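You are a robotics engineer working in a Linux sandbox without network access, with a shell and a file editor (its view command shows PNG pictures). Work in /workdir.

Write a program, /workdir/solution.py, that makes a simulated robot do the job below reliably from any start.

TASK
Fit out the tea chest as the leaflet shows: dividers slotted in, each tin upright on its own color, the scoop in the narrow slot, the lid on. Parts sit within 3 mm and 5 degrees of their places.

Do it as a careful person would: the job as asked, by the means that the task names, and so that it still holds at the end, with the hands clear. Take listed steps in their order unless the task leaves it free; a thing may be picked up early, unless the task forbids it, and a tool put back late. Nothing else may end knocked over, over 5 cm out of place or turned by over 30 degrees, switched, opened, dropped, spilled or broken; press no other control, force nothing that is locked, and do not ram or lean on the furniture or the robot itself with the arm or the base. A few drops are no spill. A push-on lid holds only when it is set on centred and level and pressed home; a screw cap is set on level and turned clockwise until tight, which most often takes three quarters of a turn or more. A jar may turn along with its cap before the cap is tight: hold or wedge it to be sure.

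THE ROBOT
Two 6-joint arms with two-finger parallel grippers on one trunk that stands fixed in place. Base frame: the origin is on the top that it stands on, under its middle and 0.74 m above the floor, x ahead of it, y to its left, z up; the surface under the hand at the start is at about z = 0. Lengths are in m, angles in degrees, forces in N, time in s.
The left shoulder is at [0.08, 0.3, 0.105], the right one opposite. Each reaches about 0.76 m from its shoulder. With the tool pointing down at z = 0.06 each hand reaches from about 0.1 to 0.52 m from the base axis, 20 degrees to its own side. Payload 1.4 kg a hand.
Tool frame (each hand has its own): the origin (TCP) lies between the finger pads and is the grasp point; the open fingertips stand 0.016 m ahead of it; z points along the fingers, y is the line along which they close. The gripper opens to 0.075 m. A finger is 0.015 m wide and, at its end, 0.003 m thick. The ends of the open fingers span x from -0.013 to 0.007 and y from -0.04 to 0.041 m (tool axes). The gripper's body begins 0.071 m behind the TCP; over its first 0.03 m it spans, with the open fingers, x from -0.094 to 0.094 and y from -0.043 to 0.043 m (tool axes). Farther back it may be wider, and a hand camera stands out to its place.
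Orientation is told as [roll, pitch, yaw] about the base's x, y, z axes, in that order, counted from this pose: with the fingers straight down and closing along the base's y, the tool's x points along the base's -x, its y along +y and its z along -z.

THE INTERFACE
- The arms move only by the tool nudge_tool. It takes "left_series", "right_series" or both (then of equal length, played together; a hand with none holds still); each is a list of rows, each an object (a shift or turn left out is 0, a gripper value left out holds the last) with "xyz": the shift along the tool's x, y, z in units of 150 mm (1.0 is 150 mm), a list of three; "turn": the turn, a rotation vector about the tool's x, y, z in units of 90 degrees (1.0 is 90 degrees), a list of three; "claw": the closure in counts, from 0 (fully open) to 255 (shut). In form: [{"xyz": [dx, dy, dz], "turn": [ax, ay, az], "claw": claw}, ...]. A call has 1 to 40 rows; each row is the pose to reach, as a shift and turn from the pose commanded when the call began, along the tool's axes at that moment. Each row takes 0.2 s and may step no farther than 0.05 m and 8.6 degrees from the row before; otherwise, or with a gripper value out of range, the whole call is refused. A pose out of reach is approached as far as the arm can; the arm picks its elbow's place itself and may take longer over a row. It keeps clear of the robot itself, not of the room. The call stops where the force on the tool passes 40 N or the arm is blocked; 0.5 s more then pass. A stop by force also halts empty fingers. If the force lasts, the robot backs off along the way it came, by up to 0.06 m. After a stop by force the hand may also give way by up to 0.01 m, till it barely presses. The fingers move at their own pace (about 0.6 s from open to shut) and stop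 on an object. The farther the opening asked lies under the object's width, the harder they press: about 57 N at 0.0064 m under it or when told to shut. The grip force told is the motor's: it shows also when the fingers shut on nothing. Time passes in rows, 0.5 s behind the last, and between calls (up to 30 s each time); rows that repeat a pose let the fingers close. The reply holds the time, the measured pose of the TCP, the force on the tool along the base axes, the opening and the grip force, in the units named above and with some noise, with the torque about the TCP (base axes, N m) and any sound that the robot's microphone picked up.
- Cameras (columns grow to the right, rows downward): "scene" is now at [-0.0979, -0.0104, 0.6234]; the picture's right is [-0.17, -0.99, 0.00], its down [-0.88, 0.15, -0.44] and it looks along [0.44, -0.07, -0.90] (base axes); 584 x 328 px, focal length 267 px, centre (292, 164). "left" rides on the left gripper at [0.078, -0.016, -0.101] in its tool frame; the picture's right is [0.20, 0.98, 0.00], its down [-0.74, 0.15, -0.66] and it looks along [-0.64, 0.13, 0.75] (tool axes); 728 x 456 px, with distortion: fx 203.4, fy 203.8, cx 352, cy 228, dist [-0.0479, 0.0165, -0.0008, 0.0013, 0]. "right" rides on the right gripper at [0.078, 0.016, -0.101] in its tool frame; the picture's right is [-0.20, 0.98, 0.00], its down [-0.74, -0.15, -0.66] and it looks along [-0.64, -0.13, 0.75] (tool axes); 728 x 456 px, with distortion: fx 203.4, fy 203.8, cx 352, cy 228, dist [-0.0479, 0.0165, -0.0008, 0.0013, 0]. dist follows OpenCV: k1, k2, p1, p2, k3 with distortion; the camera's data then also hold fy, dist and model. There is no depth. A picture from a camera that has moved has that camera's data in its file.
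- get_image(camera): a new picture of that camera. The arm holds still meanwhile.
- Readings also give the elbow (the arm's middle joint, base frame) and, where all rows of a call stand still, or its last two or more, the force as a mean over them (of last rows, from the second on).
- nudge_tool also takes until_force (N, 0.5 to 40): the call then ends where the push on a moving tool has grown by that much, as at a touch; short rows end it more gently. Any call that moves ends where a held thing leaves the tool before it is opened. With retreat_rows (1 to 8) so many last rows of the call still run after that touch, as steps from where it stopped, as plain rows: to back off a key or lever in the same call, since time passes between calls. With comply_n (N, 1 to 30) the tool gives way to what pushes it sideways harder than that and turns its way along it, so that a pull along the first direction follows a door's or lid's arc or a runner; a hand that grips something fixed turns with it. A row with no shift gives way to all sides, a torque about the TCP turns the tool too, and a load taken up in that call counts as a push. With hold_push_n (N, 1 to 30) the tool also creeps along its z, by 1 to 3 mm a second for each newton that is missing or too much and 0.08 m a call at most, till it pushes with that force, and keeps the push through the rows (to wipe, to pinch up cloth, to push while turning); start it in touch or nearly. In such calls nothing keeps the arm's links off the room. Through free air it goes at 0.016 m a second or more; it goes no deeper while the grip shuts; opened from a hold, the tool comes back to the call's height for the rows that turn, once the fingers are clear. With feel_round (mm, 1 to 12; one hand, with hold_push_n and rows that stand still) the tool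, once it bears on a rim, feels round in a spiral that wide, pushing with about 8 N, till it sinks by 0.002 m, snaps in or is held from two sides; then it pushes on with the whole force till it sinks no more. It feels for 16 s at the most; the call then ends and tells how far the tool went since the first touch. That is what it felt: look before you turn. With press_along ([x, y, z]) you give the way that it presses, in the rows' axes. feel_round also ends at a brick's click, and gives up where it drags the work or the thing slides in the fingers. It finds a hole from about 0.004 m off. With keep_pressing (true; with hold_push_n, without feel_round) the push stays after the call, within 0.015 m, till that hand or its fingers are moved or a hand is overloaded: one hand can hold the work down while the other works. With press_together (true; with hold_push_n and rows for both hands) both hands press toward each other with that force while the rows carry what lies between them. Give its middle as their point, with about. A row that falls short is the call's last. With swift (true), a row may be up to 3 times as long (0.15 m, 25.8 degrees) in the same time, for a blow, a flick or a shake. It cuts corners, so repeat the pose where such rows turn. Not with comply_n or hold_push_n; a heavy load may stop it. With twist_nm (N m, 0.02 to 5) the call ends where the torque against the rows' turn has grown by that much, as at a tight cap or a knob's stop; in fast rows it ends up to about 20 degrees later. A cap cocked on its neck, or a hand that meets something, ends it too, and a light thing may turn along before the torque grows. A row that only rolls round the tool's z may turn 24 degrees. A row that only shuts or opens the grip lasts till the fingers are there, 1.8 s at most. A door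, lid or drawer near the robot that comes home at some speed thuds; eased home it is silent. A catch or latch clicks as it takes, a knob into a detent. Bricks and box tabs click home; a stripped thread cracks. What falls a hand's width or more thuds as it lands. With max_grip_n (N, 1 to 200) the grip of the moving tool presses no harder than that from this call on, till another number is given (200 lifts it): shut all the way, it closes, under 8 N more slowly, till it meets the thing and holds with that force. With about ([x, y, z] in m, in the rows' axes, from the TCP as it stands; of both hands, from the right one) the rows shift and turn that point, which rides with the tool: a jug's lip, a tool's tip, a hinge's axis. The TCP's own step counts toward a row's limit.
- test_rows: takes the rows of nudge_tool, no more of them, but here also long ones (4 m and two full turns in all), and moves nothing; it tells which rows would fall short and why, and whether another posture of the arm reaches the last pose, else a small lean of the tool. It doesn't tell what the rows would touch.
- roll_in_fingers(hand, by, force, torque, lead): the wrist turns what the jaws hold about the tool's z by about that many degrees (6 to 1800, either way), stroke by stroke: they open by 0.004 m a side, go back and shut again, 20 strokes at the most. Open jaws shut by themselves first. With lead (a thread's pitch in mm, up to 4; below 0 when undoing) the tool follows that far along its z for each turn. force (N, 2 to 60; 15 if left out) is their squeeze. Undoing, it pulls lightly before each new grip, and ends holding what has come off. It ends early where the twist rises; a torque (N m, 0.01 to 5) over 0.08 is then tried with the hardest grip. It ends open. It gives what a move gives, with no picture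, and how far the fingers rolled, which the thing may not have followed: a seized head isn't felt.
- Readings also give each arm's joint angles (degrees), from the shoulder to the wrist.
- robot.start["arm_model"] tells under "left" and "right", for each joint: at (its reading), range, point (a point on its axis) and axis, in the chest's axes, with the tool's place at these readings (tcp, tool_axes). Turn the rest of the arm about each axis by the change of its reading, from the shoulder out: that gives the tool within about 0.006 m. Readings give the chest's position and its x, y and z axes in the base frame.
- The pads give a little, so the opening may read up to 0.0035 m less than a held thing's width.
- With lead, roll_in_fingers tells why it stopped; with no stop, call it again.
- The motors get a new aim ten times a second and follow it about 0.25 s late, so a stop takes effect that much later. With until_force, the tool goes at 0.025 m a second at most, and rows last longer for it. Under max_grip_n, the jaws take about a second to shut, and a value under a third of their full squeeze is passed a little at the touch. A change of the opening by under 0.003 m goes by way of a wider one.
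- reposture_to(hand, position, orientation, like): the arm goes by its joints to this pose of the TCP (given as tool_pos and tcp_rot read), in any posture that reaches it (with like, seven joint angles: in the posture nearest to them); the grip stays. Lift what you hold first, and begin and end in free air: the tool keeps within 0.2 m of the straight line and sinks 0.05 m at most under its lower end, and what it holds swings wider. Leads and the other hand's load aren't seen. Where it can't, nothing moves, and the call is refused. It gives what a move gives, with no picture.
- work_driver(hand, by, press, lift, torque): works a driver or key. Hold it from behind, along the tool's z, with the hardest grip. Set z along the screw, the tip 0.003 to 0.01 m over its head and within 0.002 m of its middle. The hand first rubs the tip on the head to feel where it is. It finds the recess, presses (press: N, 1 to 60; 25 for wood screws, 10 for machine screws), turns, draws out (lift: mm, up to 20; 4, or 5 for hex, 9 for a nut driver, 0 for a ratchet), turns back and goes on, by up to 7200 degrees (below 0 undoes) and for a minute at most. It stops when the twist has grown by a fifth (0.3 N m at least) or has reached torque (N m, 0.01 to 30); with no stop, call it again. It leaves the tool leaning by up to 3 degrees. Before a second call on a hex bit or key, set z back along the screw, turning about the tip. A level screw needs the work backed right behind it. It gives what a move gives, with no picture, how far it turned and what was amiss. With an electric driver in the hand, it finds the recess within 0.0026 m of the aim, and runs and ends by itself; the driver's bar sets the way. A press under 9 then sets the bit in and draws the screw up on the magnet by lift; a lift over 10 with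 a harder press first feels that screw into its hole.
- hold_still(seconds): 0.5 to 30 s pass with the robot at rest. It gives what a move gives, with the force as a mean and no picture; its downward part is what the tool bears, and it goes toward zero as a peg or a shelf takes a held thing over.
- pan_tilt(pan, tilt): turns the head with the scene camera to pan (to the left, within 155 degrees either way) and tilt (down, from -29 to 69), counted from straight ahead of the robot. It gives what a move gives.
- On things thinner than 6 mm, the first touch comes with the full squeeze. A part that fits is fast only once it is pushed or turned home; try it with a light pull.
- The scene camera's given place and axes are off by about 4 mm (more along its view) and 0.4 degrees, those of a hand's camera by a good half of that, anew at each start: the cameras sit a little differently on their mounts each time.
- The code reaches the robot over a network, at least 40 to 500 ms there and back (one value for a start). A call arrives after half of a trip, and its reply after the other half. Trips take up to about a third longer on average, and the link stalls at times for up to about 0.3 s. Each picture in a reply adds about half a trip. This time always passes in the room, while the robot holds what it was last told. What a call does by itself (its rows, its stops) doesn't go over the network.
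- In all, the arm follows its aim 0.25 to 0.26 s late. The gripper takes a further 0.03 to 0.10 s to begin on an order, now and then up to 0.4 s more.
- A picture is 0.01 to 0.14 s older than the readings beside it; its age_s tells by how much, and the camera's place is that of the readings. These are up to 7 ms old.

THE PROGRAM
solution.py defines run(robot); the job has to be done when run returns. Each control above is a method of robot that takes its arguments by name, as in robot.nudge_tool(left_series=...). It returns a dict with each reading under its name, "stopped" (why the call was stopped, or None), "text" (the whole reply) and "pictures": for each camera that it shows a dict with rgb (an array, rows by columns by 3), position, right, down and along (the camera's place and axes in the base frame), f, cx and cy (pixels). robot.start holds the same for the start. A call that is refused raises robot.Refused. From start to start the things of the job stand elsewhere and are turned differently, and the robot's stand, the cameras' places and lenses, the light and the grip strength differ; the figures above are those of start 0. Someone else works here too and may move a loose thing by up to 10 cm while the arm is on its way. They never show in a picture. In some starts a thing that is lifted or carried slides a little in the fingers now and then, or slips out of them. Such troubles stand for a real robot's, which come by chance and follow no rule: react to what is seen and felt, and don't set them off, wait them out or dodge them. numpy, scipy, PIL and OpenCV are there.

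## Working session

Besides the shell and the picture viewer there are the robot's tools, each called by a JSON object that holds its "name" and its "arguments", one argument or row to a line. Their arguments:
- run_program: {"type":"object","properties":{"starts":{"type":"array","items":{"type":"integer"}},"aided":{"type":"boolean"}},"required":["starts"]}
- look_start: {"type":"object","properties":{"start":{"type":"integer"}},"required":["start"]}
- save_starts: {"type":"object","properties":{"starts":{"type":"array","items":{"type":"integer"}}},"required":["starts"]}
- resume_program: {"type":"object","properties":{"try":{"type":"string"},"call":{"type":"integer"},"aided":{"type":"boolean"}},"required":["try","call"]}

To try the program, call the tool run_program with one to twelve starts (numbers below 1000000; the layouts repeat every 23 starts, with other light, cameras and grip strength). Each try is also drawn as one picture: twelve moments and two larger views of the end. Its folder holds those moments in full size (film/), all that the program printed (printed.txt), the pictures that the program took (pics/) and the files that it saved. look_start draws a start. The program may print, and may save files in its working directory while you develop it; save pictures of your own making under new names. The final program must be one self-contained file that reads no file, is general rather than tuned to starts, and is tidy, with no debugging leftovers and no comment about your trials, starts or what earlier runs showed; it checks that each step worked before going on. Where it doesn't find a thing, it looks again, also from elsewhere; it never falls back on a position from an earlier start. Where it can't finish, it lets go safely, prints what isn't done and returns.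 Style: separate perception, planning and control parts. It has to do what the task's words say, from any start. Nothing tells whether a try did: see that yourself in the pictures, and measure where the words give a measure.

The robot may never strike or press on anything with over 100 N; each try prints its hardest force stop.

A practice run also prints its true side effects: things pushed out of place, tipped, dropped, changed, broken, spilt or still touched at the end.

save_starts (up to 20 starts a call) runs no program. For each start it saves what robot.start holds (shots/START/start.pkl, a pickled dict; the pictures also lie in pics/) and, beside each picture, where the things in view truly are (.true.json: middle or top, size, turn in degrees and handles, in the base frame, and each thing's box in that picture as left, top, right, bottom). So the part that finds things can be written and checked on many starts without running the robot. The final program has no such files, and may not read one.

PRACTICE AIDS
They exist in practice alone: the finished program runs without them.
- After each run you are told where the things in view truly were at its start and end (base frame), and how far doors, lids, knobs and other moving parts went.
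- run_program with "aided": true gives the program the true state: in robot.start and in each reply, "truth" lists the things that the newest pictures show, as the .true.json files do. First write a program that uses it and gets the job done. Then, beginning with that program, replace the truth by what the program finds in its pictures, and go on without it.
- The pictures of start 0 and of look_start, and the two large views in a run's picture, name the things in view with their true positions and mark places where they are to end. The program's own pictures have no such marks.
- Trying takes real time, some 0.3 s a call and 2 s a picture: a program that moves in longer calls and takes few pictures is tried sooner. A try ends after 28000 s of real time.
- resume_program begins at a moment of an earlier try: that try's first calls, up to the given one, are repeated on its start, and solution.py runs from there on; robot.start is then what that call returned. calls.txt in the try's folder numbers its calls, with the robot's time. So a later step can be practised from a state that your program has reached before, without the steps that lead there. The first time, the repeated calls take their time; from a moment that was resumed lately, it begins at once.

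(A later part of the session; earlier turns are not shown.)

```bash
cd /workdir; cat src/3_planning.py
```

```text
# ======================================================================================
# Planning
# ======================================================================================

CLEAR_HEIGHT = 0.077      # over all loose things, wherever they stand
RELEASE = 0.005       # the fingers open by this much to let go in the chest
AWKWARD = 2.0      # the cost of a move from which a better one is sought

Leg = namedtuple("Leg", "side start end")
Grasp = namedtuple("Grasp", "cost tool")


class Linkage:
    """Kinematics of the left (side 1) or right (side -1) arm.  Its joints are the swing, the
    shoulder, the elbow, and the wrist's pitch, yaw and roll; arrays hold one posture a row."""

    UPPER, FORE, CRANK, LINK = 0.264, 0.25224, 13.76 * DEG, 0.074
    TIP = np.array([0.044, 0, 0.1664])
    LOW, HIGH = np.radians([[-135, -80, 28, -88, -88, -118], [135, 110, 165, 88, 88, 118]])

    def __init__(self, side):
        self.side = side
        self.base = np.array([0.06, 0.3 * side, 0.105])
        self.parked = self.aloft(128 * DEG * side)

    @staticmethod
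    def aloft(swing):
        """A posture in which the arm can swing over everything on the table."""
        return np.r_[swing, np.radians([24, 54, 72, 0, 0])]

    def skeleton(self, joints):
        """The places of shoulder, elbow, wrist and the hand's root."""
        swing, shoulder, elbow, pitch = joints.T[:4, :, None]
        out = np.cos(swing) * X + np.sin(swing) * Y
        places = [self.base + 0.02 * out]
        for length, angle in ((self.UPPER, shoulder), (self.FORE, shoulder + elbow - self.CRANK),
                              (self.LINK, shoulder + elbow + pitch)):
            places.append(places[-1] + length * (np.sin(angle) * out + np.cos(angle) * Z))
        return places

    def tools(self, joints):
        wrist = np.column_stack([joints[:, 1:4].sum(1), joints[:, 4:]])
        rotation = (Rotation.from_euler("z", joints[:, :1]) * Rotation.from_euler("YXZ", wrist)).as_matrix()
        tools = np.tile(np.eye(4), (len(joints), 1, 1))
        tools[:, :3, :3] = rotation
        tools[:, :3, 3] = self.skeleton(joints)[3] + rotation @ self.TIP
        return tools

    def postures(self, tools):
        root = tools[:, :3, 3] - tools[:, :3, :3] @ self.TIP - self.base
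        swing = np.arctan2(root[:, 1], root[:, 0])
        wrist = turn(-swing[:, None] * Z) @ tools[:, :3, :3]
        slope = np.arctan2(wrist[:, 0, 2], wrist[:, 2, 2]) % (2 * np.pi)
        out = np.hypot(root[:, 0], root[:, 1]) - 0.02 - self.LINK * np.sin(slope)
        up = root[:, 2] - self.LINK * np.cos(slope)
        bend = np.arccos(np.clip((out ** 2 + up ** 2 - self.UPPER ** 2 - self.FORE ** 2)
                                 / (2 * self.UPPER * self.FORE), -1, 1))
        shoulder = np.arctan2(out, up) - np.arctan2(self.FORE * np.sin(bend),
                                                    self.UPPER + self.FORE * np.cos(bend))
        elbow = bend + self.CRANK
        return np.column_stack([swing, shoulder, elbow, slope - shoulder - elbow,
                                -np.arcsin(np.clip(wrist[:, 1, 2], -1, 1)),
                                np.arctan2(wrist[:, 1, 0], wrist[:, 1, 1])])

    def tool(self, joints):
        return self.tools(joints[None])[0]

    def posture(self, tool):
        return self.postures(tool[None])[0]

    def bodies(self, joints, opening):
        """The corner points of convex bodies that enclose the arm."""
        places = [self.base - 0.06 * Z] + [place[0] for place in self.skeleton(joints[None])]
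        ball = np.vstack([circle(0.044, 0, 8), circle(0.03, 0.034, 6), circle(0.03, -0.034, 6)])
        hand = finger_pieces(opening) + [corners(solid) for solid in (HAND_BODY, HAND_MOTOR, HAND_CAMERA)]
        return ([np.vstack([a + ball, b + ball]) for a, b in zip(places, places[1:])]
                + [carry(self.tool(joints), points) for points in hand])

    def leeway(self, joints):
        """How far the joints stay from the ends of their ranges."""
        return np.minimum(joints - self.LOW, self.HIGH - joints).min(-1)

    def raised(self, joints, height):
        """The posture with the tool that much higher, pitched outward if it has to be."""
        tools = np.tile(shifted(self.tool(joints), height * Z), (20, 1, 1))
        axis = np.sin(joints[0]) * X - np.cos(joints[0]) * Y
        tools[:, :3, :3] = turn(np.arange(20)[:, None] * 3 * DEG * axis) @ tools[:, :3, :3]
        options = self.postures(tools)
        fine = self.leeway(options) > min(5 * DEG, self.leeway(joints) - DEG)
        return options[fine.argmax()] if fine.any() else joints - [0, height / 0.5, 0, 0, 0, 0]


def distance_to(obstacles, points):
    """How far points are from the nearest block (up to 0.1).  An obstacle is a pose with blocks."""
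    flat = points.reshape(-1, 3)
    result = np.full(len(flat), 0.1)
    for frame, blocks in obstacles:
        local = carry(inverse(frame), flat)
        near = np.flatnonzero(((local > (blocks[:, :3] - blocks[:, 3:6]).min(0) - 0.07)
                               & (local < (blocks[:, :3] + blocks[:, 3:6]).max(0) + 0.07)).all(1))
        excess = np.abs(local[near, None] - blocks[:, :3]) - blocks[:, 3:6]
        flank = excess[..., :2] + blocks[:, 6:]
        flank = np.linalg.norm(np.maximum(flank, 0), axis=-1) + np.minimum(flank.max(-1), 0) - blocks[:, 6]
        gap = np.hypot(np.maximum(flank, 0), np.maximum(excess[..., 2], 0))
        gap += np.minimum(np.maximum(flank, excess[..., 2]), 0)
        result[near] = np.minimum(result[near], gap.min(1))
    return result.reshape(points.shape[:-1])


def spread_over(tools, points):
    """Points of the tool frame at each of several tool poses."""
    return points @ tools[:, :3, :3].transpose(0, 2, 1) + tools[:, None, :3, 3]


def arm_balls(linkage, joints):
    """Points along the upper arm, and along the forearm and wrist."""
    shoulder, elbow, wrist, root = (place[:, None] for place in linkage.skeleton(joints))
    shares = np.linspace(0, 1, 9)[:, None]
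    return shoulder + shares * (elbow - shoulder), np.hstack([elbow + shares * (wrist - elbow), root])


def clearances(linkage, joints, opening, obstacles, load=None):
    """For each posture, the free room round the fingers and round the rest of the arm.  A load
    (points in the tool frame) counts with the fingers."""
    tools = linkage.tools(joints)
    obstacles = obstacles + TRUNK
    fingers = finger_points(opening)
    fingers = spread_over(tools, fingers if load is None else np.vstack([fingers, load]))
    body = spread_over(tools, HAND_POINTS)
    upper, fore = arm_balls(linkage, joints)
    to_upper = np.linalg.norm(body[:, :, None] - upper[:, None], axis=-1).min((1, 2)) - ARM_RADIUS
    return distance_to(obstacles, fingers).min(1), np.min(
        [distance_to(obstacles, body).min(1), body[..., 2].min(1) - 0.02, to_upper,
         distance_to(obstacles, fore).min(1) - ARM_RADIUS], 0)


def grasp_options(linkage, frame, turns, grips, opening, rise, obstacles):
    """For each grip, the cheapest way to hold a part at a pose and to come and go from above.
    The part looks the same after each of the turns.  A way that can't be taken costs infinity."""
    tools = np.array([frame @ upright(yaw=yaw) for yaw in turns])[:, None] @ grips
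    low = tools.reshape(-1, 4, 4)
    high = low.copy()
    high[:, 2, 3] += rise
    joints = linkage.postures(np.vstack([low, high])).reshape(2, -1, 6)
    leeway = linkage.leeway(joints).min(0)
    cost = np.full(len(low), np.inf)
    fine = np.flatnonzero(leeway > 2.5 * DEG)
    if len(fine):
        fingers, body = (room.reshape(2, -1).min(0) for room in
                         clearances(linkage, joints[:, fine].reshape(-1, 6), opening, obstacles))
        cost[fine] = np.where((fingers < 0.0005) | (body < 0.003), np.inf,
                              4 * ramp(leeway[fine], 11 * DEG, 2.5 * DEG) ** 2
                              + 4 * ramp(fingers, 0.009, 0) ** 2 + 5 * ramp(body, 0.03, 0) ** 2
                              + 0.1 * joints[0, fine, 5] ** 2 + 0.5 * joints[0, fine, 4] ** 2
                              + ramp(joints[0, fine, 2], 60 * DEG, 30 * DEG))
    cost = cost.reshape(len(turns), len(grips))
    return [Grasp(cost[best, i], tools[best, i]) for i, best in enumerate(cost.argmin(0))]


class Planner:
    """Chooses arms, grips and paths among the things of a workplace."""

    def __init__(self, workplace, is_bare):
        self.workplace, self.is_bare = workplace, is_bare
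        self.linkages = {side: Linkage(side) for side in (1, -1)}

    def opening(self, part):
        """How wide the fingers come to a part where it now stands."""
        hemmed_in = part in self.workplace.chest.contents and isinstance(part, (Tin, Scoop))
        return part.width + RELEASE if hemmed_in else part.opening

    def table_options(self, side, part, frame, grips, turns=None):
        """The ways to take a part from, or set it down at, a place."""
        return grasp_options(self.linkages[side], frame, turns or part.turns, grips, self.opening(part),
                             part.rise, self.workplace.obstacles(part))

    def seat_options(self, side, part, grips):
        """The ways to set a part into its place in the chest."""
        return grasp_options(self.linkages[side], self.workplace.chest.pose @ part.seat, part.turns, grips,
                             part.width + RELEASE, part.depth + 0.012, self.workplace.obstacles(part))

    def free_spots(self, part):
        """Places between the arms where a part can be set down, the roomiest first."""
        obstacles, spots = self.workplace.obstacles(part) + TRUNK, []
        for x, y, _ in grid(np.arange(0.12, 0.47, 0.04), np.arange(-0.42, 0.2, 0.04), [0]):
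            for yaw in [0] if isinstance(part, Tin) else np.radians(range(0, 360 // len(part.turns), 30)):
                outline = part.outline(upright(x, y, 0, yaw))
                room = distance_to(obstacles, outline).min()
                if room > 0.02 and self.is_bare(outline * [1, 1, 0]):
                    spots.append((min(room, 0.05) - 0.03 * np.hypot(x - 0.28, y), upright(x, y, 0, yaw)))
        spots = [spot for _, spot in sorted(spots, key=lambda entry: -entry[0])]
        return spots[::max(1, len(spots) // 60)]

    @staticmethod
    def best_leg(costs, starts, ends):
        """The least cost of a move between two sets of options, with its arm and both tool poses."""
        cost, side, i = min((starts[side][i].cost + ends[side][i].cost + costs[i], side, i)
                            for side in starts for i in range(len(costs)))
        return cost, side, starts[side][i].tool, ends[side][i].tool

    def next_leg(self, part, holder=None, held=None):
        """The next move of a part, which the arm on one side may already hold: to the chest (its
        end is then None), or first to a tool pose over the table, to be taken anew from there."""
        if holder is None:
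            grips, costs = part.grips, part.grip_costs
            starts = {side: self.table_options(side, part, part.pose, grips) for side in self.linkages}
        else:
            grips, costs, starts = inverse(held)[None], [0], {holder: [Grasp(0, None)]}
        least, side, start, _ = self.best_leg(costs, starts, {side: self.seat_options(side, part, grips)
                                                              for side in starts})
        leg = Leg(side, start, None)
        if least > (AWKWARD if holder is None else 2 * AWKWARD) + part.relay_cost:
            ends = {side: self.seat_options(side, part, part.grips) for side in self.linkages}
            floor = min(option.cost for options in ends.values() for option in options) + part.relay_cost
            for spot in self.free_spots(part):
                first, side, start, end = self.best_leg(costs, starts, {
                    side: self.table_options(side, part, spot, grips) for side in starts})
                if first + floor < least:
                    here = {side: self.table_options(side, part, spot, part.grips) for side in self.linkages}
                    cost = first + self.best_leg(part.grip_costs, here, ends)[0] + part.relay_cost
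                    if cost < least:
                        least, leg = cost, Leg(side, start, end)
                    if least < floor + AWKWARD:
                        break
        print("  plan", part.name, leg.side, "relay" if leg.end is not None else "", round(least, 2))  #DBG
        if not np.isfinite(least):
            raise Setback(f"no arm can bring the {part.name} to its place")
        return leg

    def resting_place(self, side, part, held):
        """A tool pose at which a held part can be left on the table."""
        best = min((self.table_options(side, part, spot, inverse(held)[None])[0] for spot in self.free_spots(part)),
                   key=lambda option: option.cost, default=Grasp(np.inf, None))
        if not np.isfinite(best.cost):
            raise Setback(f"there is no room to set the {part.name} down")
        return best.tool

    def is_clear(self, side, joints, opening, load=None, skip=None):
        linkage = self.linkages[side]
        room = clearances(linkage, joints[None], opening, self.workplace.obstacles(skip), load)
        return linkage.leeway(joints) > 2 * DEG and np.min(room) > 0.012

    def path(self, side, start, goal, opening, load=None, skip=None):
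        """Postures that lead from start to goal, no higher than it takes to stay clear."""
        linkage, obstacles = self.linkages[side], self.workplace.obstacles(skip)
        low = np.vstack([finger_points(opening)[:16], HAND_POINTS, np.zeros((0, 3)) if load is None else load])
        best = -np.inf, None
        for height, arch in ((0, 0), (0.025, 0), (0.05, 0), (0.05, 8), (0.08, 0), (0.08, 10),
                             (0.12, 10), (0.12, 22), (0.16, 30)):
            a, b = (linkage.raised(end, height) if height else end for end in (start, goal))
            lift = np.array([0, -arch * DEG, 0, 0, 0, 0])
            joints = paced(linkage, [start, a, 0.75 * a + 0.25 * b + lift, 0.25 * a + 0.75 * b + lift, b, goal],
                           0.012)
            tools = linkage.tools(joints)
            room = np.minimum(*clearances(linkage, joints, opening, obstacles, load))
            heights = spread_over(tools, low)[..., 2].min(1)
            wanted_room, wanted_height = 0.022, CLEAR_HEIGHT
            for end in (0, -1):
                way = tools[:, :3, 3] - tools[end, :3, 3]
                wanted_room = np.minimum(wanted_room, room[end] - 0.002 + 0.3 * np.linalg.norm(way, axis=1))
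                wanted_height = np.minimum(wanted_height, heights[end] - 0.008 + 2 * np.hypot(*way.T[:2]))
            merit = min((room - wanted_room).min(), 0.2 * (heights - wanted_height).min())
            best = max(best, (merit - (linkage.leeway(joints).min() < 0), joints), key=lambda option: option[0])
            if best[0] >= 0:
                break
        print("  path merit", round(best[0], 4), height, arch) if best[0] < 0 else None  #DBG
        return best[1]


def paced(linkage, postures, stride):
    """Postures along a chain of postures, a stride apart or less, that start and end gently."""
    postures = np.asarray(postures)
    marks = np.linspace(0, len(postures) - 1, max(80, 4 * len(postures)))
    dense = np.column_stack([np.interp(marks, np.arange(len(postures)), joint) for joint in postures.T])
    travel = np.linalg.norm(np.diff(linkage.tools(dense)[:, :3, 3], axis=0), axis=1) / stride
    change = np.diff(dense, axis=0)
    turning = np.abs(np.column_stack([change[:, 0], change[:, 1:4].sum(1), change[:, 4:]])).sum(1) / (8 * DEG)
    effort = np.r_[0, np.cumsum(np.max([travel, turning, np.abs(change).max(1) / (8 * DEG)], 0) + 1e-9)]
    steps = np.r_[0, 0.5, np.ones(max(0, int(np.ceil(effort[-1] - 1)))), 0.5]
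    shares = np.cumsum(steps) / steps.sum()
    return np.column_stack([np.interp(shares * effort[-1], effort, joint) for joint in dense.T])
```

```bash
cd /workdir; cat src/4_control.py src/5_job.py
```

```text
# ======================================================================================
# Control
# ======================================================================================


class Setback(Exception):
    """A step didn't go as it should."""


class Lost(Setback):
    """A thing isn't where it was thought to be."""

    def __init__(self, thing):
        super().__init__(f"the {thing.name} isn't where it was")
        self.thing = thing


class Arm:
    """Moves one arm.  Its aim runs ahead of its readings by a lag, which friction causes."""

    FRICTION = np.radians([0.1, 0.25, 0.2, 0.33, 0.42, 0.46])
    SLACK = np.radians([0.9, 1.2, 1.0, 1.6, 1.6, 2.2])
    OPEN = 0.075

    def __init__(self, robot, side):
        self.robot, self.side, self.name = robot, side, "left" if side > 0 else "right"
        self.linkage = Linkage(side)
        self.calibration = Calibration(self.linkage)
        self.lag, self.heading = np.zeros(6), np.ones(6)
        self.part = self.held = None      # what it holds, and that part's pose in the tool frame
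        self.note(robot.start)
        self.aim, self.aim_known = self.reading, False

    @property
    def joints(self):
        return self.reading + self.calibration.offsets

    @property
    def intended(self):
        """The pose that the present aim stands for."""
        return self.linkage.tool(self.aim + self.calibration.offsets - self.lag)

    @property
    def tool(self):
        return self.linkage.tool(self.joints)

    @property
    def load(self):
        """Points on what it holds, in the tool frame."""
        return None if self.part is None else self.part.outline(self.held)

    @property
    def is_empty(self):
        return self.part is None or self.width < self.part.width - 0.004

    def note(self, reply):
        rotation = Rotation.from_euler("xyz", reply[self.name + "_tcp_rot"], degrees=True).as_matrix()
        self.reading = self.linkage.posture(pose(rotation @ TOOL_DOWN, reply[self.name + "_tool_pos"]))
        self.width = reply[self.name + "_width"]

    def regain_aim(self):
        """Gives the arm an aim in absolute terms, from which its later steps count."""
        joints = self.linkage.raised(self.reading, 0.01)
        tool = self.linkage.tool(joints)
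        angles = Rotation.from_matrix(tool[:3, :3] @ TOOL_DOWN).as_euler("xyz", degrees=True)
        try:
            self.note(self.robot.reposture_to(hand=self.name, position=tool[:3, 3].tolist(),
                                              orientation=angles.tolist()))
            self.aim = joints
        except self.robot.Refused:
            self.aim = self.reading
        self.aim_known = True

    def send(self, aims, opening=None, **options):
        """Runs through aims for the joints, one a row."""
        for first in range(0, len(aims), 40):
            chunk = np.asarray(aims[first:first + 40])
            steps = inverse(self.linkage.tool(self.aim)) @ self.linkage.tools(chunk)
            rows = [{"xyz": (step[:3, 3] / 0.15).tolist(), "turn": (turn_of(step) / (90 * DEG)).tolist()}
                    for step in steps]
            if opening is not None:
                rows[0]["claw"] = int(np.clip(round(255 * (1 - opening / self.OPEN)), 0, 255))
            try:
                reply = self.robot.nudge_tool(**{self.name + "_series": rows}, **options)
            except self.robot.Refused as refusal:
                raise Setback(f"a move of the {self.name} arm was refused: {refusal}") from refusal
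            self.note(reply)
            self.aim = chunk[-1]
            if reply["stopped"] or "out of reach" in reply["text"]:
                self.aim, self.aim_known = self.reading, "is now the measured" in reply["text"]
                self.lag = np.zeros(6)
                if "until_force" not in options or not reply["stopped"]:
                    raise Setback(f"the {self.name} arm was stopped: {reply['stopped'] or 'out of reach'}")
                print("   touch:", reply["stopped"])  #DBG
                break
        if self.part is not None and self.is_empty:
            raise Setback(f"the {self.part.name} slipped out")

    def aim_for(self, joints):
        return joints - self.calibration.offsets + self.lag

    def set_fingers(self, opening):
        self.send([self.aim] * 2, opening)

    def head(self, heading):
        """Shifts the lag of the joints that turn back, to help them over their friction."""
        self.lag = self.lag + (heading - self.heading) * self.FRICTION
        self.heading = heading

    def follow(self, path, opening=None):
        """Goes along postures in free air, and closes in on the last."""
        self.lag = self.heading * self.FRICTION
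        self.close_in(self.linkage.tool(path[-1]), path[1:-1], opening, 0.75)

    def close_in(self, goal, lead=(), opening=None, learning=0.4):
        """Comes down to a pose with each joint from the same side as before, so that friction
        and play leave the same error each time, and that error is allowed for."""
        joints = self.linkage.posture(goal)
        rise = self.linkage.raised(joints, 0.008) - joints
        self.head(np.where([0, 1, 1, 1, 0, 0] * rise > 0, -1, 1))
        aim, back = self.aim_for(joints), -self.heading * np.maximum(np.abs(rise), self.SLACK)
        rows = paced(self.linkage, [self.aim, *[self.aim_for(row) + back for row in lead], aim + back],
                     0.03 if self.part else 0.042)[1:]
        self.send([*rows, *[aim + share * back for share in (1, 0.5, 0.2, 0, 0, 0)]], opening)
        self.lag = self.lag + learning * (self.aim - self.reading - self.lag)

    def glide(self, *goals, stride=0.008, **options):
        """Goes straight from pose to pose."""
        aims = []
        for start, goal in zip((self.intended, *goals), goals):
            line = np.array([blend(start, goal, share) for share in np.linspace(0, 1, 9)])
            joints = paced(self.linkage, self.linkage.postures(line), stride)
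            for before, after in zip(joints, joints[1:]):
                self.head(np.where((after - before) * self.heading < -0.04 * DEG, -self.heading, self.heading))
                aims.append(self.aim_for(after))
        self.send(aims + aims[-1:], **options)


class Fitting:
    """Steers the part in a hand into its seat, by that hand's camera.  Heights count from the seat."""

    def __init__(self, arm, eyes, chest, seat):
        self.arm, self.eyes, self.chest, self.seat, self.part = arm, eyes, chest, seat, arm.part
        self.seen = chest.pose
        outline = self.part.outline(upright())
        self.foot = outline[outline[:, 2] < 0.001]

    def look(self):
        view = self.eyes.hand_view(self.arm)
        self.eyes.locate_held(self.arm, view)
        self.seen = self.eyes.locate(self.arm, view, self.chest)

    def report(self, tag, height):  #DBG
        e = inverse(self.seen @ shifted(self.seat, height * Z)) @ self.arm.tool @ self.arm.held  #DBG
        print("  ", tag, (e[:3, 3] * 1000).round(2), np.degrees(turn_of(e)).round(2))  #DBG

    def goal(self, height):
        return self.seen @ shifted(self.seat, height * Z) @ inverse(self.arm.held)

    def errors(self):
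        """How far the points of the part's foot are from their places, along the part's axes."""
        return carry(inverse(self.seen @ self.seat) @ self.arm.tool @ self.arm.held, self.foot) - self.foot

    def within(self, limits):
        return (np.abs(self.errors()[:, :2]) < limits).all()

    def line_up(self, height):
        for _ in range(5):
            self.arm.close_in(self.goal(height))
            self.look()
            self.report("line", height)  #DBG
            if self.within(self.part.play):
                break

    def sink(self, height, stride, **options):
        """Lowers the part and tells whether all of it has come down."""
        self.arm.glide(self.goal(height), stride=stride, **options)
        self.look()
        self.report("sink %.0f" % (height * 1000), height)  #DBG
        return self.errors()[:, 2].max() < height + 0.0032

    def centre(self, height):
        """Shifts the part to the middle of its seat, just above the floor."""
        for _ in range(4):
            if self.within(self.part.aimed):
                break
            error = (self.errors().mean(0) - height * Z) * [0.8, 0.8, 0.5]
            self.arm.glide(shifted(self.arm.intended, -(self.seen @ self.seat)[:3, :3] @ error), stride=0.002)
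            self.look()
            self.report("centre", height)  #DBG

    def set_home(self):
        self.arm.glide(shifted(self.arm.intended, -(self.errors()[:, 2].mean() + 0.001) * Z), stride=0.002)

    def lift_out(self):
        self.arm.glide(shifted(self.arm.tool, (self.part.depth + 0.016 - self.errors()[:, 2].min()) * Z))
        self.look()

    def insert(self):
        depth = self.part.depth
        self.arm.close_in(self.goal(depth + 0.022))
        self.look()
        for _ in range(5):
            self.line_up(depth + 0.006)
            if self.sink(depth - 0.006, 0.002) and self.sink(0.004, 0.004, until_force=20):
                self.centre(0.004)
                return self.set_home()
            self.lift_out()
        raise Setback(f"the {self.part.name} doesn't go in")


class LidFitting(Fitting):
    """The lid hides the chest from the hand's camera, so it is set on by touch: one corner dips
    outside the chest's lip and is drawn against it, and then the lid is laid flat."""

    CORNER = np.array([1, 1, 0]) / np.sqrt(2)

    def look(self):
        self.eyes.locate_held(self.arm, self.eyes.hand_view(self.arm))
        self.seen = self.arm.calibration.chest

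    def dipped(self, height, outward, tilt):
        dip = pose(turn(tilt * DEG * np.cross(Z, self.CORNER)), self.seat[:3, 3] + height * Z + outward * self.CORNER)
        return self.seen @ dip @ pose(self.seat[:3, :3]) @ inverse(self.arm.held)

    def insert(self):
        self.arm.close_in(self.goal(self.part.depth + 0.012))
        for _ in range(3):
            self.look()
            for _ in range(2):
                self.arm.close_in(self.dipped(0.02, 0.005, 3.3))
            self.report("hover", 0.02)  #DBG
            for stage in ((0.0095, 0.005, 3.3), (0.0095, -0.005, 3.3), (0.002, -0.005, 0), (-0.003, -0.002, 0)):
                self.arm.glide(self.dipped(*stage), stride=0.002)
                self.report("stage", 0)  #DBG
            self.look()
            self.report("down", 0)  #DBG
            if self.errors()[:, 2].max() < 0.0035:
                return
            self.arm.glide(shifted(self.arm.tool, 0.02 * Z))
        raise Setback("the lid doesn't go on")


# ======================================================================================
# The job
# ======================================================================================

CARRY_HEIGHT = 0.085      # of a part's foot, when it comes over the chest
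LOOKOUTS = np.radians([[swing, shoulder, 80 - shoulder, 85, 0, 0]
                       for shoulder in (-10, 22) for swing in (62, 20, -25, -70)])


def stray(points, a, b):
    """How far apart sideways the points of a thing lie at two of its poses."""
    return np.linalg.norm((carry(a, points) - carry(b, points))[:, :2], axis=1).max()


class Job:
    def __init__(self, robot):
        self.workplace = Workplace()
        self.chest = self.workplace.chest
        self.arms = {side: Arm(robot, side) for side in (1, -1)}
        self.eyes = Eyes(robot, self.arms, self.workplace)
        self.planner = Planner(self.workplace, self.eyes.is_bare)

    # ---- getting about

    def travel(self, arm, joints, opening=None):
        self.park(self.arms[-arm.side])
        self.go(arm, joints, opening)

    def go(self, arm, joints, opening=None):
        if not arm.aim_known:
            arm.regain_aim()
        linkage, start, end = arm.linkage, arm.joints, joints
        lead, tail = [], []
        if start[0] * arm.side > 100 * DEG:
            start = linkage.aloft(end[0])
            lead = paced(linkage, [arm.joints, start], 0.012)
        if end[0] * arm.side > 100 * DEG:
            end = linkage.aloft(start[0])
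            tail = paced(linkage, [end, joints], 0.012)
        path = self.planner.path(arm.side, start, end, max(arm.width, opening or 0), arm.load, arm.part)
        arm.follow([*lead, *path, *tail], opening)

    def park(self, arm):
        if np.abs(arm.joints - arm.linkage.parked).max() > 8 * DEG:
            self.go(arm, arm.linkage.parked)

    # ---- finding things

    def views(self):
        """Sets of pictures of the table: first the scene camera's, then one after another from the hands."""
        for arm in self.arms.values():
            self.park(arm)
        yield [self.eyes.scene_view(pan) for pan in (0, 25, -25)]
        for postures in (LOOKOUTS[:4], LOOKOUTS[4:]):
            for arm in self.arms.values():
                for joints in postures * [-arm.side, 1, 1, 1, 1, 1]:
                    if arm.part is None and self.planner.is_clear(arm.side, joints, arm.width):
                        self.travel(arm, joints)
                        view = self.eyes.hand_view(arm)
                        self.eyes.block_robot(view, arm)
                        yield [view]

    def find(self, things):
        """Looks for things from place after place, till it is sure of them all."""
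        best = {thing: (0.5 * thing.sure, None) for thing in things}
        for number, views in enumerate(self.views()):
            first = self.eyes.overview is None
            if first:
                self.eyes.find_leaflets(views[0])
            for thing in things:
                if thing.pose is None:
                    best[thing] = max(best[thing], *(self.eyes.best_sighting(view, thing) for view in views),
                                      key=lambda sighting: sighting[0])
                    if best[thing][0] > thing.sure - 0.008 * number:
                        thing.move_to(best[thing][1])
            if first:
                self.eyes.keep_overview(views[0])
            print("  find", views[0].name, {t.name[:3]: round(best[t][0], 2) for t in things if t.pose is None or not number})  #DBG
            if all(thing.pose is not None for thing in things):
                break
        for thing in things:
            thing.move_to(best[thing][1])
        if self.chest in things and self.chest.pose is not None:
            for arm in self.arms.values():
                arm.calibration.expect_chest(self.chest.pose, 0.012)

    def require(self, thing):
        if thing.pose is None:
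            self.find([thing])
        if thing.pose is None:
            raise Setback(f"the {thing.name} can't be found")

    # ---- handling

    def look_at(self, arm, part):
        return self.eyes.locate_part(arm, self.eyes.hand_view(arm), part)

    def pick(self, arm, part, tool):
        """Takes a part as planned, unless it turns out to have moved too far for that."""
        before, grip, opening = part.pose, inverse(part.pose) @ tool, self.planner.opening(part)
        self.travel(arm, arm.linkage.posture(shifted(tool, part.rise * Z)), opening)
        view = self.eyes.hand_view(arm)
        self.eyes.locate_part(arm, view, part)
        self.eyes.check_neighbours(view, self.workplace.holder(part))
        distance, angle = gap_between(before, part.pose)
        cost = self.planner.table_options(arm.side, part, part.pose, grip[None], (0,))[0].cost
        if distance > 0.025 or angle > 15 * DEG or not np.isfinite(cost):
            return
        for _ in range(3):
            arm.close_in(shifted(part.pose @ grip, 0.025 * Z))
            self.look_at(arm, part)
            if stray(finger_points(opening)[:16], arm.tool, part.pose @ grip) < 0.15 * (opening - part.width) + 0.0005:
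                break
        arm.glide(part.pose @ grip)
        arm.set_fingers(0)
        if not part.width - 0.004 < arm.width < part.width + 0.003:
            raise Setback(f"the fingers missed the {part.name}")
        seen, _ = self.look_at(arm, part)
        arm.part, arm.held = part, inverse(arm.tool) @ seen
        d = arm.held @ grip  #DBG
        print("  width", arm.width, "held vs plan", (d[:3, 3] * 1000).round(1), np.degrees(turn_of(d)).round(1), np.degrees(arm.joints).round())  #DBG
        self.workplace.holder(part).contents.pop(part, None)
        arm.glide(shifted(arm.tool, part.rise * Z))

    def let_go(self, arm, opening, rise):
        arm.part = None
        arm.set_fingers(opening)
        arm.glide(shifted(arm.tool, rise * Z))

    def set_down(self, arm, part, tool):
        spot = stood_up(tool @ arm.held, 0)
        self.travel(arm, arm.linkage.posture(shifted(tool, part.rise * Z)))
        self.eyes.locate_held(arm, self.eyes.hand_view(arm))
        arm.close_in(shifted(spot @ inverse(arm.held), 0.02 * Z))
        arm.glide(shifted(spot @ inverse(arm.held), -0.003 * Z), stride=0.005)
        part.pose = spot
        self.let_go(arm, part.opening, part.rise)

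    def viewpoint(self, arm, tool):
        """A posture near a pose over the chest, from which the camera sees the chest past the lid."""
        options = []
        for offset in np.vstack([circle(radius, 0, 12) for radius in (0.11, 0.14, 0.18)]):
            joints = arm.linkage.raised(arm.linkage.posture(shifted(tool, offset)), 0)
            if self.planner.is_clear(arm.side, joints, arm.width, arm.load, arm.part):
                points = self.eyes.in_sight(arm, arm.linkage.tool(joints), self.chest)
                options.append((min(points, 260) - 600 * np.linalg.norm(offset), joints))
        print("  viewpoints", sorted(round(o[0]) for o in options)[-3:], len(options))  #DBG
        if not options:
            raise Setback("there is no room to look at the chest")
        return max(options, key=lambda option: option[0])[1]

    def seat(self, arm, part):
        """Sets a part into the chest, unless the chest turns out to have moved too far for that."""
        before, tool = self.chest.pose, self.planner.seat_options(arm.side, part, inverse(arm.held)[None])[0].tool
        seat = inverse(before) @ tool @ arm.held
        above = arm.linkage.raised(arm.linkage.posture(tool), CARRY_HEIGHT - seat[2, 3])
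        print("  seat", np.degrees(arm.linkage.posture(tool)).round())  #DBG
        fitting = Fitting(arm, self.eyes, self.chest, seat)
        self.travel(arm, self.viewpoint(arm, arm.linkage.tool(above)) if isinstance(part, Lid) else above)
        fitting.look()
        distance, angle = gap_between(fitting.goal(0), tool)
        if distance > 0.02 or angle > 10 * DEG:
            return False
        if isinstance(part, Lid):
            fitting = LidFitting(arm, self.eyes, self.chest, seat)
            self.go(arm, above)
        fitting.insert()
        self.chest.contents[part] = seat
        self.chest.move_to(self.chest.pose)
        self.let_go(arm, self.planner.opening(part), 0.05)
        return self.sits_well(arm, part)

    def sits_well(self, arm, part):
        seen, chest = self.look_at(arm, part)
        error = inverse(chest @ self.chest.contents[part]) @ seen
        print("  PLACED", (error[:3, 3] * 1000).round(2), np.degrees(turn_of(error)).round(2))  #DBG
        return part.is_home(error)

    def survey(self, arm, lid, grip):
        """Lets the empty hand measure the chest from where it will set the lid on."""
        tool = self.planner.seat_options(arm.side, lid, grip[None])[0].tool
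        self.travel(arm, arm.linkage.raised(arm.linkage.posture(tool), 0.035), lid.opening)
        self.eyes.locate(arm, self.eyes.hand_view(arm), self.chest)

    def advance(self, part):
        """Takes the next step with a part, and tells whether it then sits in its place."""
        self.require(self.chest)
        arm = next((arm for arm in self.arms.values() if arm.part is part), None)
        if arm is None:
            self.require(self.workplace.holder(part))
            leg = self.planner.next_leg(part)
            arm = self.arms[leg.side]
            if isinstance(part, Lid) and leg.end is None and part not in self.chest.contents:
                self.survey(arm, part, inverse(part.pose) @ leg.start)
            self.pick(arm, part, leg.start)
            return False
        leg = self.planner.next_leg(part, arm.side, arm.held)
        if leg.end is None:
            return self.seat(arm, part)
        self.set_down(arm, part, leg.end)
        return False

    def recover(self):
        """Brings the hands up to a safe height after a setback."""
        for arm in self.arms.values():
            if arm.part is not None and arm.is_empty:
                arm.part.pose, arm.part = stood_up(arm.tool @ arm.held, 0), None
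            if arm.tool[2, 3] < 0.12:
                if arm.part is None:
                    arm.set_fingers(min(arm.width + RELEASE, arm.OPEN))
                arm.glide(shifted(arm.tool, (0.125 - arm.tool[2, 3]) * Z))

    def fit_in(self, part):
        setback = None
        for _ in range(16):
            try:
                if setback is not None:
                    self.recover()
                setback = None
                if self.advance(part):
                    return
            except Setback as error:
                setback = error
                print("  SETBACK", error)  #DBG
                if isinstance(error, Lost):
                    error.thing.refuted.append(error.thing.pose)
                    error.thing.move_to(None)
        raise setback or Setback(f"the {part.name} doesn't sit in its place")

    def withdraw(self):
        """Sets down whatever the hands hold, and takes them clear of the table."""
        for _ in range(3):
            try:
                self.recover()
                for arm in self.arms.values():
                    if arm.part is not None:
                        self.set_down(arm, arm.part, self.planner.resting_place(arm.side, arm.part, arm.held))
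                    self.park(arm)
                return
            except Setback as error:
                print(f"While withdrawing, {error}.")

    def run(self):
        workplace = self.workplace
        to_do = list(workplace.parts)
        try:
            self.find([self.chest, workplace.lid, workplace.rest, *workplace.tins, workplace.scoop])
            while to_do:
                print("==", to_do[0].name)  #DBG
                self.fit_in(to_do[0])
                to_do.pop(0)
        except Setback as error:
            print(f"Stopped, as {error}. Not in place: {', '.join(part.name for part in to_do)}.")
        self.withdraw()


def run(robot):
    Job(robot).run()
```

```bash
cd /workdir; cat dev/lib.py dev/debug.py dev/ed.py dev/x4.py dev/x3.py dev/ov.py dev/zoom.py dev/t14.py
```

```text
"""dev: load the src parts as one module namespace"""
import glob, sys, types, pickle, json
sys.path.insert(0,'/workdir/dev')
def source(): return ''.join(l for f in sorted(glob.glob('/workdir/src/*.py')) for l in open(f) if '#DBG' not in l)
_ns={}
for _f in sorted(glob.glob('/workdir/src/*.py')): exec(compile(open(_f).read(),_f,'exec'),globals())
from harness import load
from pf import pic_file, names, run_dir
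np.set_printoptions(precision=3,suppress=True,linewidth=200)
def read_pose(r,h): return pose(Rotation.from_euler('xyz',r[h+'_tcp_rot'],degrees=True).as_matrix()@TOOL_DOWN,r[h+'_tool_pos'])
def true_pose(t): return upright(t['centre'][0],t['centre'][1],t['foot_top_z'][0],t['yaw']*DEG)
def run_views(d):
    L=load(d); fs=[f for f in sorted(glob.glob(d+'/pics/*.png'),key=lambda f:int(f.split('/')[-1].split('_')[0])) if not f.split('/')[-1].startswith('000_')]
    out=[]; last=None; i=0
    for n,name,kw,r in L:
        if name=='note': continue
        if 'left_tool_pos' in r: last=r
        if name=='get_image':
            c=kw['camera']; p=dict(r['pictures'][c]); p['rgb']=cv2.imread(fs[i])[:,:,::-1].copy(); v=View(p); v.name=fs[i].split('/')[-1][:-4]; v.cam=c; v.state=last; v.truth=r.get('truth'); v.pic=p; v.n=n
            if c!='scene': v.tool=read_pose(last,c); v.block_hand(v.tool,last[c+'_width'])
            out.append(v); i+=1
    return out
def overlay(v,items,scale=2,crop=None,blocked=None,gamma=1.0):
    im=(255*(v.pic['rgb'][:,:,::-1]/255.)**gamma).astype(np.uint8); im=cv2.resize(im,None,fx=scale,fy=scale,interpolation=cv2.INTER_CUBIC)
    b=v.blocked if blocked is None else blocked
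    cs,_=cv2.findContours(cv2.resize(b,im.shape[1::-1],interpolation=cv2.INTER_NEAREST),cv2.RETR_LIST,cv2.CHAIN_APPROX_SIMPLE); cv2.drawContours(im,cs,-1,(255,128,0),1)
    allp=[]
    for shape,T in items:
        e=shape.edges[~hidden_by(shape.solids,shape.edges[:,:3],carry(inverse(T),v.pose[:3,3]))]; e=np.vstack([e,lump_outlines(v,shape,T)]); e=e[v.shows(carry(T,e[:,:3]),b)]
        if not len(e): continue
        f,n,c=match_edges(v,e,T,1.5); u=v.pixels(carry(T,e[:,:3])); r=((u-f)*n).sum(1); allp.append(u)
        for p,x,k in zip(u,r,c):
            x0,y0=((p+0.5)*scale-0.5).round().astype(int); cv2.circle(im,(int(x0),int(y0)),1+(scale>3),(0,255,0) if abs(x)<0.7 and k>0.03 else (0,0,255),-1)
    if crop and allp:
        u=np.vstack(allp); c=(u.min(0)+u.max(0))/2; x0=int(np.clip(c[0]-crop[0]/2,0,v.size[0]-crop[0])*scale); y0=int(np.clip(c[1]-crop[1]/2,0,v.size[1]-crop[1])*scale); im=im[y0:y0+int(crop[1]*scale),x0:x0+int(crop[0]*scale)]
    elif crop: im=im[:int(crop[1]*scale),:int(crop[0]*scale)]
    im=im[::-1,::-1].copy() if v.cam!='scene' else im.copy()
    cv2.putText(im,v.name,(4,14),0,0.5,(0,255,255)); return im
def tile(ims,cols,out):
    ims=list(ims)
    while len(ims)%cols: ims.append(np.zeros_like(ims[0]))
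    cv2.imwrite(out,np.vstack([np.hstack(ims[i:i+cols]) for i in range(0,len(ims),cols)]))
def shot(i,c):
    s=pickle.load(open(f'/workdir/shots/{i}/start.pkl','rb')); v=View(s['pictures'][c]); v.pic=s['pictures'][c]; v.cam=c; v.name=f'{i}{c}'; v.state=s
    v.truth=json.load(open(f'/workdir/shots/{i}/pics/000_{c}.true.json'))['things']
    if c!='scene': v.tool=read_pose(s,c)
    return v
def multi(v,shape,guess,spread,n=12,seed=0,**kw):
    rng=np.random.default_rng(seed); best=None
    for k in range(n):
        f=fit_shape(v,shape,guess,spread,start=rng.normal(size=6)*np.array(spread)*0.6*(k>0),**kw)
        if best is None or f.points>best.points: best=f
    return best
def all_things(i):
    out=[]
    for c in ('scene','left','right'):
        for t in json.load(open(f'/workdir/shots/{i}/pics/000_{c}.true.json'))['things']:
            if not any(u['name']==t['name'] and u['centre']==t['centre'] for u in out): out.append(t)
    return out
def fill_truth(w,things):
    names={'tea chest':w.chest,'tea scoop':w.scoop,'tea chest lid':w.lid}
    for t in w.tins: names[t.name.replace(' tin',' tea tin')]=t
    for t in things:
        if t['name'] in names: names[t['name']].move_to(true_pose(t))
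        if t['name']=='long divider': w.rest.move_to(true_pose(t)@inverse(upright(0,REST_PITCH,REST_TOP)))
        if t['name']=='leaflet' and abs(t['centre'][1])<0.4 and not w.leaflets: w.leaflets=[Leaflet()]; w.leaflets[0].pose=upright(t['centre'][0]-0.0965,t['centre'][1])

def replay(run,n):
    """eyes, arm, view as they were when hand picture n was taken"""
    d=run_dir(run)
    eyes,side,p=pickle.load(open(f'{d}/ov/{n:03d}.pkl','rb')); arm=eyes.arms[side]
    p['rgb']=cv2.imread(pic_file(run,n))[:,:,::-1].copy()
    for a,b in zip(eyes.workplace.parts,Workplace().parts):
        for k,x in b.__dict__.items():
            if k not in('pose','contents'): setattr(a,k,x)
    v=View(p); v.pic=p; v.cam=arm.name; v.name=f'{run}:{n}'; v.items=[]; v.pose=arm.tool@eyes.mounts[side]; v.block_hand(arm.tool,arm.width)
    return eyes,arm,v
"""dev wrapper: runs the src program with logging and overlays"""
import lib, time, traceback, os, pickle
from lib import *
from harness import Spy
def go(robot, main=None):
    out0=sys.stdout; sys.stdout=open("trace.txt","w",buffering=1)
    spy=Spy(robot); os.makedirs('ov',exist_ok=True); t0=time.time()
    pic0=Eyes.picture
    def picture(self,camera):
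        p=self.robot.get_image(camera=camera)['pictures'][camera]; v=View(p); v.pic=p; v.cam=camera; v.name=f'{spy._n:03d}'; v.items=[]; return v
    Eyes.picture=picture
    last={}
    hv0=Eyes.hand_view
    def hand_view(self,arm):
        v=hv0(self,arm); rs=[o.robot for o in (self,*self.arms.values())]
        for o in (self,*self.arms.values()): o.robot=None
        ov,self.overview=self.overview,None
        pickle.dump((self,arm.side,{k:x for k,x in v.pic.items() if k!='rgb'}),open(f'ov/{v.name}.pkl','wb'))
        self.overview=ov
        for o in (self,*self.arms.values()): o.robot=spy
        return v
    Eyes.hand_view=hand_view
    def flush():
        v=last.pop('v',None)
        if v is not None and v.items:
            cv2.imwrite(f'ov/{v.name}.jpg',overlay(v,v.items,2,blocked=v.blocked),[1,88])
    def add(v,shape,T):
        if last.get('v') is not v: flush()
        last['v']=v; v.items.append((shape,T))
    m0=Eyes.measure
    def measure(self,view,thing,reach):
        f=m0(self,view,thing,reach); add(view,thing.shape,f.pose@np.eye(4)); view.items[-1]=(thing.shape,inverse(view.pose)@f.pose)
        d=inverse(thing.pose)@f.pose
        print(f'    [{view.name}] {thing.name} r{reach} sup {f.support:.2f} n {f.points} d',(d[:3,3]*1000).round(1),np.degrees(turn_of(d)).round(1)); return f
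    Eyes.measure=measure
    f0=lib.fit_shape
    state={}
    def fit_shape_(view,shape,*a,**k):
        f=f0(view,shape,*a,**k); state.setdefault('fits',[]).append(f); return f
    lib.fit_shape=fit_shape_
    w0=Eyes.locate_within
    def locate_within(self,view,*a):
        if last.get('v') is not view: flush()
        last['v']=view; return w0(self,view,*a)
    Eyes.locate_within=locate_within
    h0=Eyes.locate_held
    def locate_held(self,arm,view,*a,**k):
        old=arm.held; state['fits']=[]
        try: return h0(self,arm,view,*a,**k)
        finally:
            f=max(state['fits'][1:],key=merit); add(view,arm.part.shape,inverse(view.pose)@arm.tool@arm.held); d=(inverse(arm.tool)@f.pose)@inverse(old)
            print(f'    [{view.name}] held {"same" if arm.held is old else "SLID"} {state["fits"][0].support:.2f} / {f.support:.2f} n {f.points} tries {len(state["fits"])} d',(d[:3,3]*1000).round(1),np.degrees(turn_of(d)).round(1))
    Eyes.locate_held=locate_held
    ov0=overlay
    def flush():
        v=last.pop('v',None)
        if v is not None and v.items:
            cv2.imwrite(f'ov/{v.name}.jpg',ov0(v,[(s,v.pose@T) for s,T in v.items],2),[1,88])
    try: (main or lib.run)(spy)
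    except Exception: traceback.print_exc(file=sys.stdout)
    flush(); print("real time",round(time.time()-t0)); sys.stdout=out0
def sub(f,a,b):
    f='/workdir/src/'+f; s=open(f).read(); assert s.count(a)==1,(f,s.count(a),a); open(f,'w').write(s.replace(a,b))
def between(f,a,b,new):
    f='/workdir/src/'+f; s=open(f).read(); assert s.count(a)==1,(f,s.count(a),a); i=s.index(a); j=s.index(b,i+1) if b else len(s); open(f,'w').write(s[:i]+new+s[j:])
from lib import *
def main(robot):
    J=Job(robot); w=J.workplace
    J.find([w.chest,w.lid,w.rest]); part=w.dividers[0]
    for _ in range(4):
        try:
            if not any(a.part for a in J.arms.values()): J.advance(part)
        except Lost as e: print(e); e.thing.move_to(None)
    arm=next(a for a in J.arms.values() if a.part)
    tool=J.planner.seat_options(arm.side,part,inverse(arm.held)[None])[0].tool; seat=inverse(w.chest.pose)@tool@arm.held
    J.travel(arm,arm.linkage.raised(arm.linkage.posture(tool),CARRY_HEIGHT-seat[2,3]))
    F=Fitting(arm,J.eyes,w.chest,seat); F.look(); D=part.depth
    arm.close_in(F.goal(D+.022)); F.look()
    def at(h,x=0,y=0,lean=0): return F.seen@F.seat@pose(turn(-lean*DEG*X),[x*1e-3,y*1e-3,D+h*1e-3])@inverse(arm.held)
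    def rep(tag,h):
        F.look(); s=F.seat; F.seat=seat; F.report(tag,D); e=F.errors(); F.seat=s
        print('      ends z',((e[[F.foot[:,0].argmin(),F.foot[:,0].argmax()],2]-D)*1e3).round(1),'y',(e[[F.foot[:,0].argmin(),F.foot[:,0].argmax()],1]*1e3).round(1),'chest',(w.chest.pose[:2,3]*1e3).round(1))
    trials=[('steps',1.5,0,8,2.5),('steps',-1.5,0,8,2.5),('sweep',1.5,0,8,2.5),('sweep',0,.7,8,2.5),('sweep',0,0,8,2.5),
            ('lean',0,0,6,2),('lean',-1.2,0,6,2),('lean',1.2,0,6,2),('lean',0,.6,6,2),('lean',0,-.6,6,2),
            ('sweep',-1.5,0,5,1.5),('sweep',0,-.7,5,1.5),('sweep',1.5,0,5,1.5)]
    for kind,dy,yaw,A,ov in trials:
        print('TRIAL',kind,dy,yaw,A,ov)
        F.seat=seat@upright(0,dy*1e-3,0,yaw*DEG)
        if kind=='lean':
            for _ in range(2): arm.close_in(at(6,0,-2,10)); F.look()
            rep('hover',0)
            arm.glide(at(-ov+.4,0,-2,10),stride=.002); rep('touch',0)
            arm.glide(at(-ov,0,A,10),stride=.002); rep('drag',0)
            arm.glide(at(-3,0,A/2,3),at(-5,0,0,0),stride=.002); rep('END',0)
        else:
            for _ in range(2): arm.close_in(at(6)); F.look()
            rep('hover',0)
            if kind=='steps':
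                arm.glide(at(-ov),stride=.002); rep('touch',0); s=-np.sign(dy)
                for a in (3,6,9): arm.glide(at(-ov,0,s*a),stride=.002); rep(f'drag{a}',0)
                arm.glide(at(-ov),at(-5),stride=.002)
            else: arm.glide(at(-ov),at(-ov,0,A),at(-ov-.5,0,-A),at(-ov-1),at(-5),stride=.002)
            rep('END',0)
        F.seat=seat; arm.glide(at(12)); F.look()
from lib import *
def main(robot):
    J=Job(robot); w=J.workplace
    J.find([w.chest,w.lid,w.rest,*w.tins,w.scoop])
    J.fit_in(w.dividers[0]); J.fit_in(w.dividers[1]); print(np.degrees(J.arms[-1].calibration.offsets))
    J.fit_in(w.lid); print(np.degrees(J.arms[-1].calibration.offsets))
import sys,glob,cv2,numpy as np
d=sys.argv[1]; names=sys.argv[2].split(','); cols=int(sys.argv[3]) if len(sys.argv)>3 else 2; sc=float(sys.argv[4]) if len(sys.argv)>4 else .6
crop=[int(x) for x in sys.argv[5].split(',')] if len(sys.argv)>5 else None
ims=[]
for n in names:
    im=cv2.imread(glob.glob(f'/workdir/runs/{d}*/ov/{int(n):03d}.jpg')[0])
    if crop: im=im[crop[1]:crop[3],crop[0]:crop[2]].copy(); cv2.putText(im,n,(4,20),0,.7,(0,255,255),2)
    ims.append(cv2.resize(im,None,fx=sc,fy=sc,interpolation=cv2.INTER_AREA))
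while len(ims)%cols: ims.append(ims[0]*0)
cv2.imwrite('/workdir/view/a.png',np.vstack([np.hstack(ims[i:i+cols]) for i in range(0,len(ims),cols)]))
import sys,glob,cv2,numpy as np
from pf import *
d=sys.argv[1]; names=sys.argv[2].split(','); cols=int(sys.argv[3]); sc=float(sys.argv[4]); crop=[int(x) for x in sys.argv[5].split(',')] if len(sys.argv)>5 else None
ims=[]
for n in names:
    f=pic_file(d,n); im=cv2.imread(f)
    if 'scene' not in f: im=im[::-1,::-1]
    if crop: im=im[crop[1]:crop[3],crop[0]:crop[2]]
    im=cv2.resize(im,None,fx=sc,fy=sc,interpolation=cv2.INTER_CUBIC); cv2.putText(im,n,(4,20),0,.7,(0,255,255),2); ims.append(im)
while len(ims)%cols: ims.append(ims[0]*0)
cv2.imwrite('/workdir/view/a.png',np.vstack([np.hstack(ims[i:i+cols]) for i in range(0,len(ims),cols)]))
from lib import *
import re,time
run=sys.argv[1]; lo,hi=int(sys.argv[2]),int(sys.argv[3])
tr=open(run_dir(run)+'/trace.txt').read()
for n in names(run):
    if not lo<=n<=hi: continue
    ls=re.findall(r'\[%03d\] (.*)'%n,tr)
    if not ls: continue
    eyes,arm,v=replay(run,n); w=eyes.workplace; out=[]
    for l in ls:
        m=re.match(r'(.*) r([\d.]+) sup ([\d.]+)',l)
        if m:
            th=next(t for t in (w.chest,w.rest,*w.parts) if t.name==m[1]); t0=time.time()
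            f=eyes.measure(v,th,float(m[2])); s=f'{th.name[:6]} r{m[2]} {m[3]}->{f.support:.2f}'
            if f.support<.72 and m[2]=='0':
                g=eyes.measure(v,th,.04); s+=f' => {g.support:.2f} {((inverse(f.pose)@g.pose)[:3,3]*1000).round(1)}'
            out.append(s)
        m=re.match(r'held \w+ ([\d.]+)',l)
        if m:
            part,chest=arm.part,w.chest; before,walls=arm.tool@arm.held,(chest.pose,chest.shape.solids)
            fit=fit_shape(v,part.shape,before,0.05*part.give,(1.5,),arm.tool,walls=walls)
            slid=max((fit_shape(v,part.shape,before,part.give,(4,2.5,1.5,1.5),arm.tool,np.array([x,0,z,0,p*DEG,0]),walls=walls) for x,z,p in SLIDES),key=merit)
            d=inverse(before)@slid.pose
            out.append(f'held {m[1]}->{fit.support:.2f}/{slid.support:.2f} {(d[:3,3]*1000).round(1)} {np.degrees(turn_of(d)).round(1)}')
    print(n,' | '.join(out))
```

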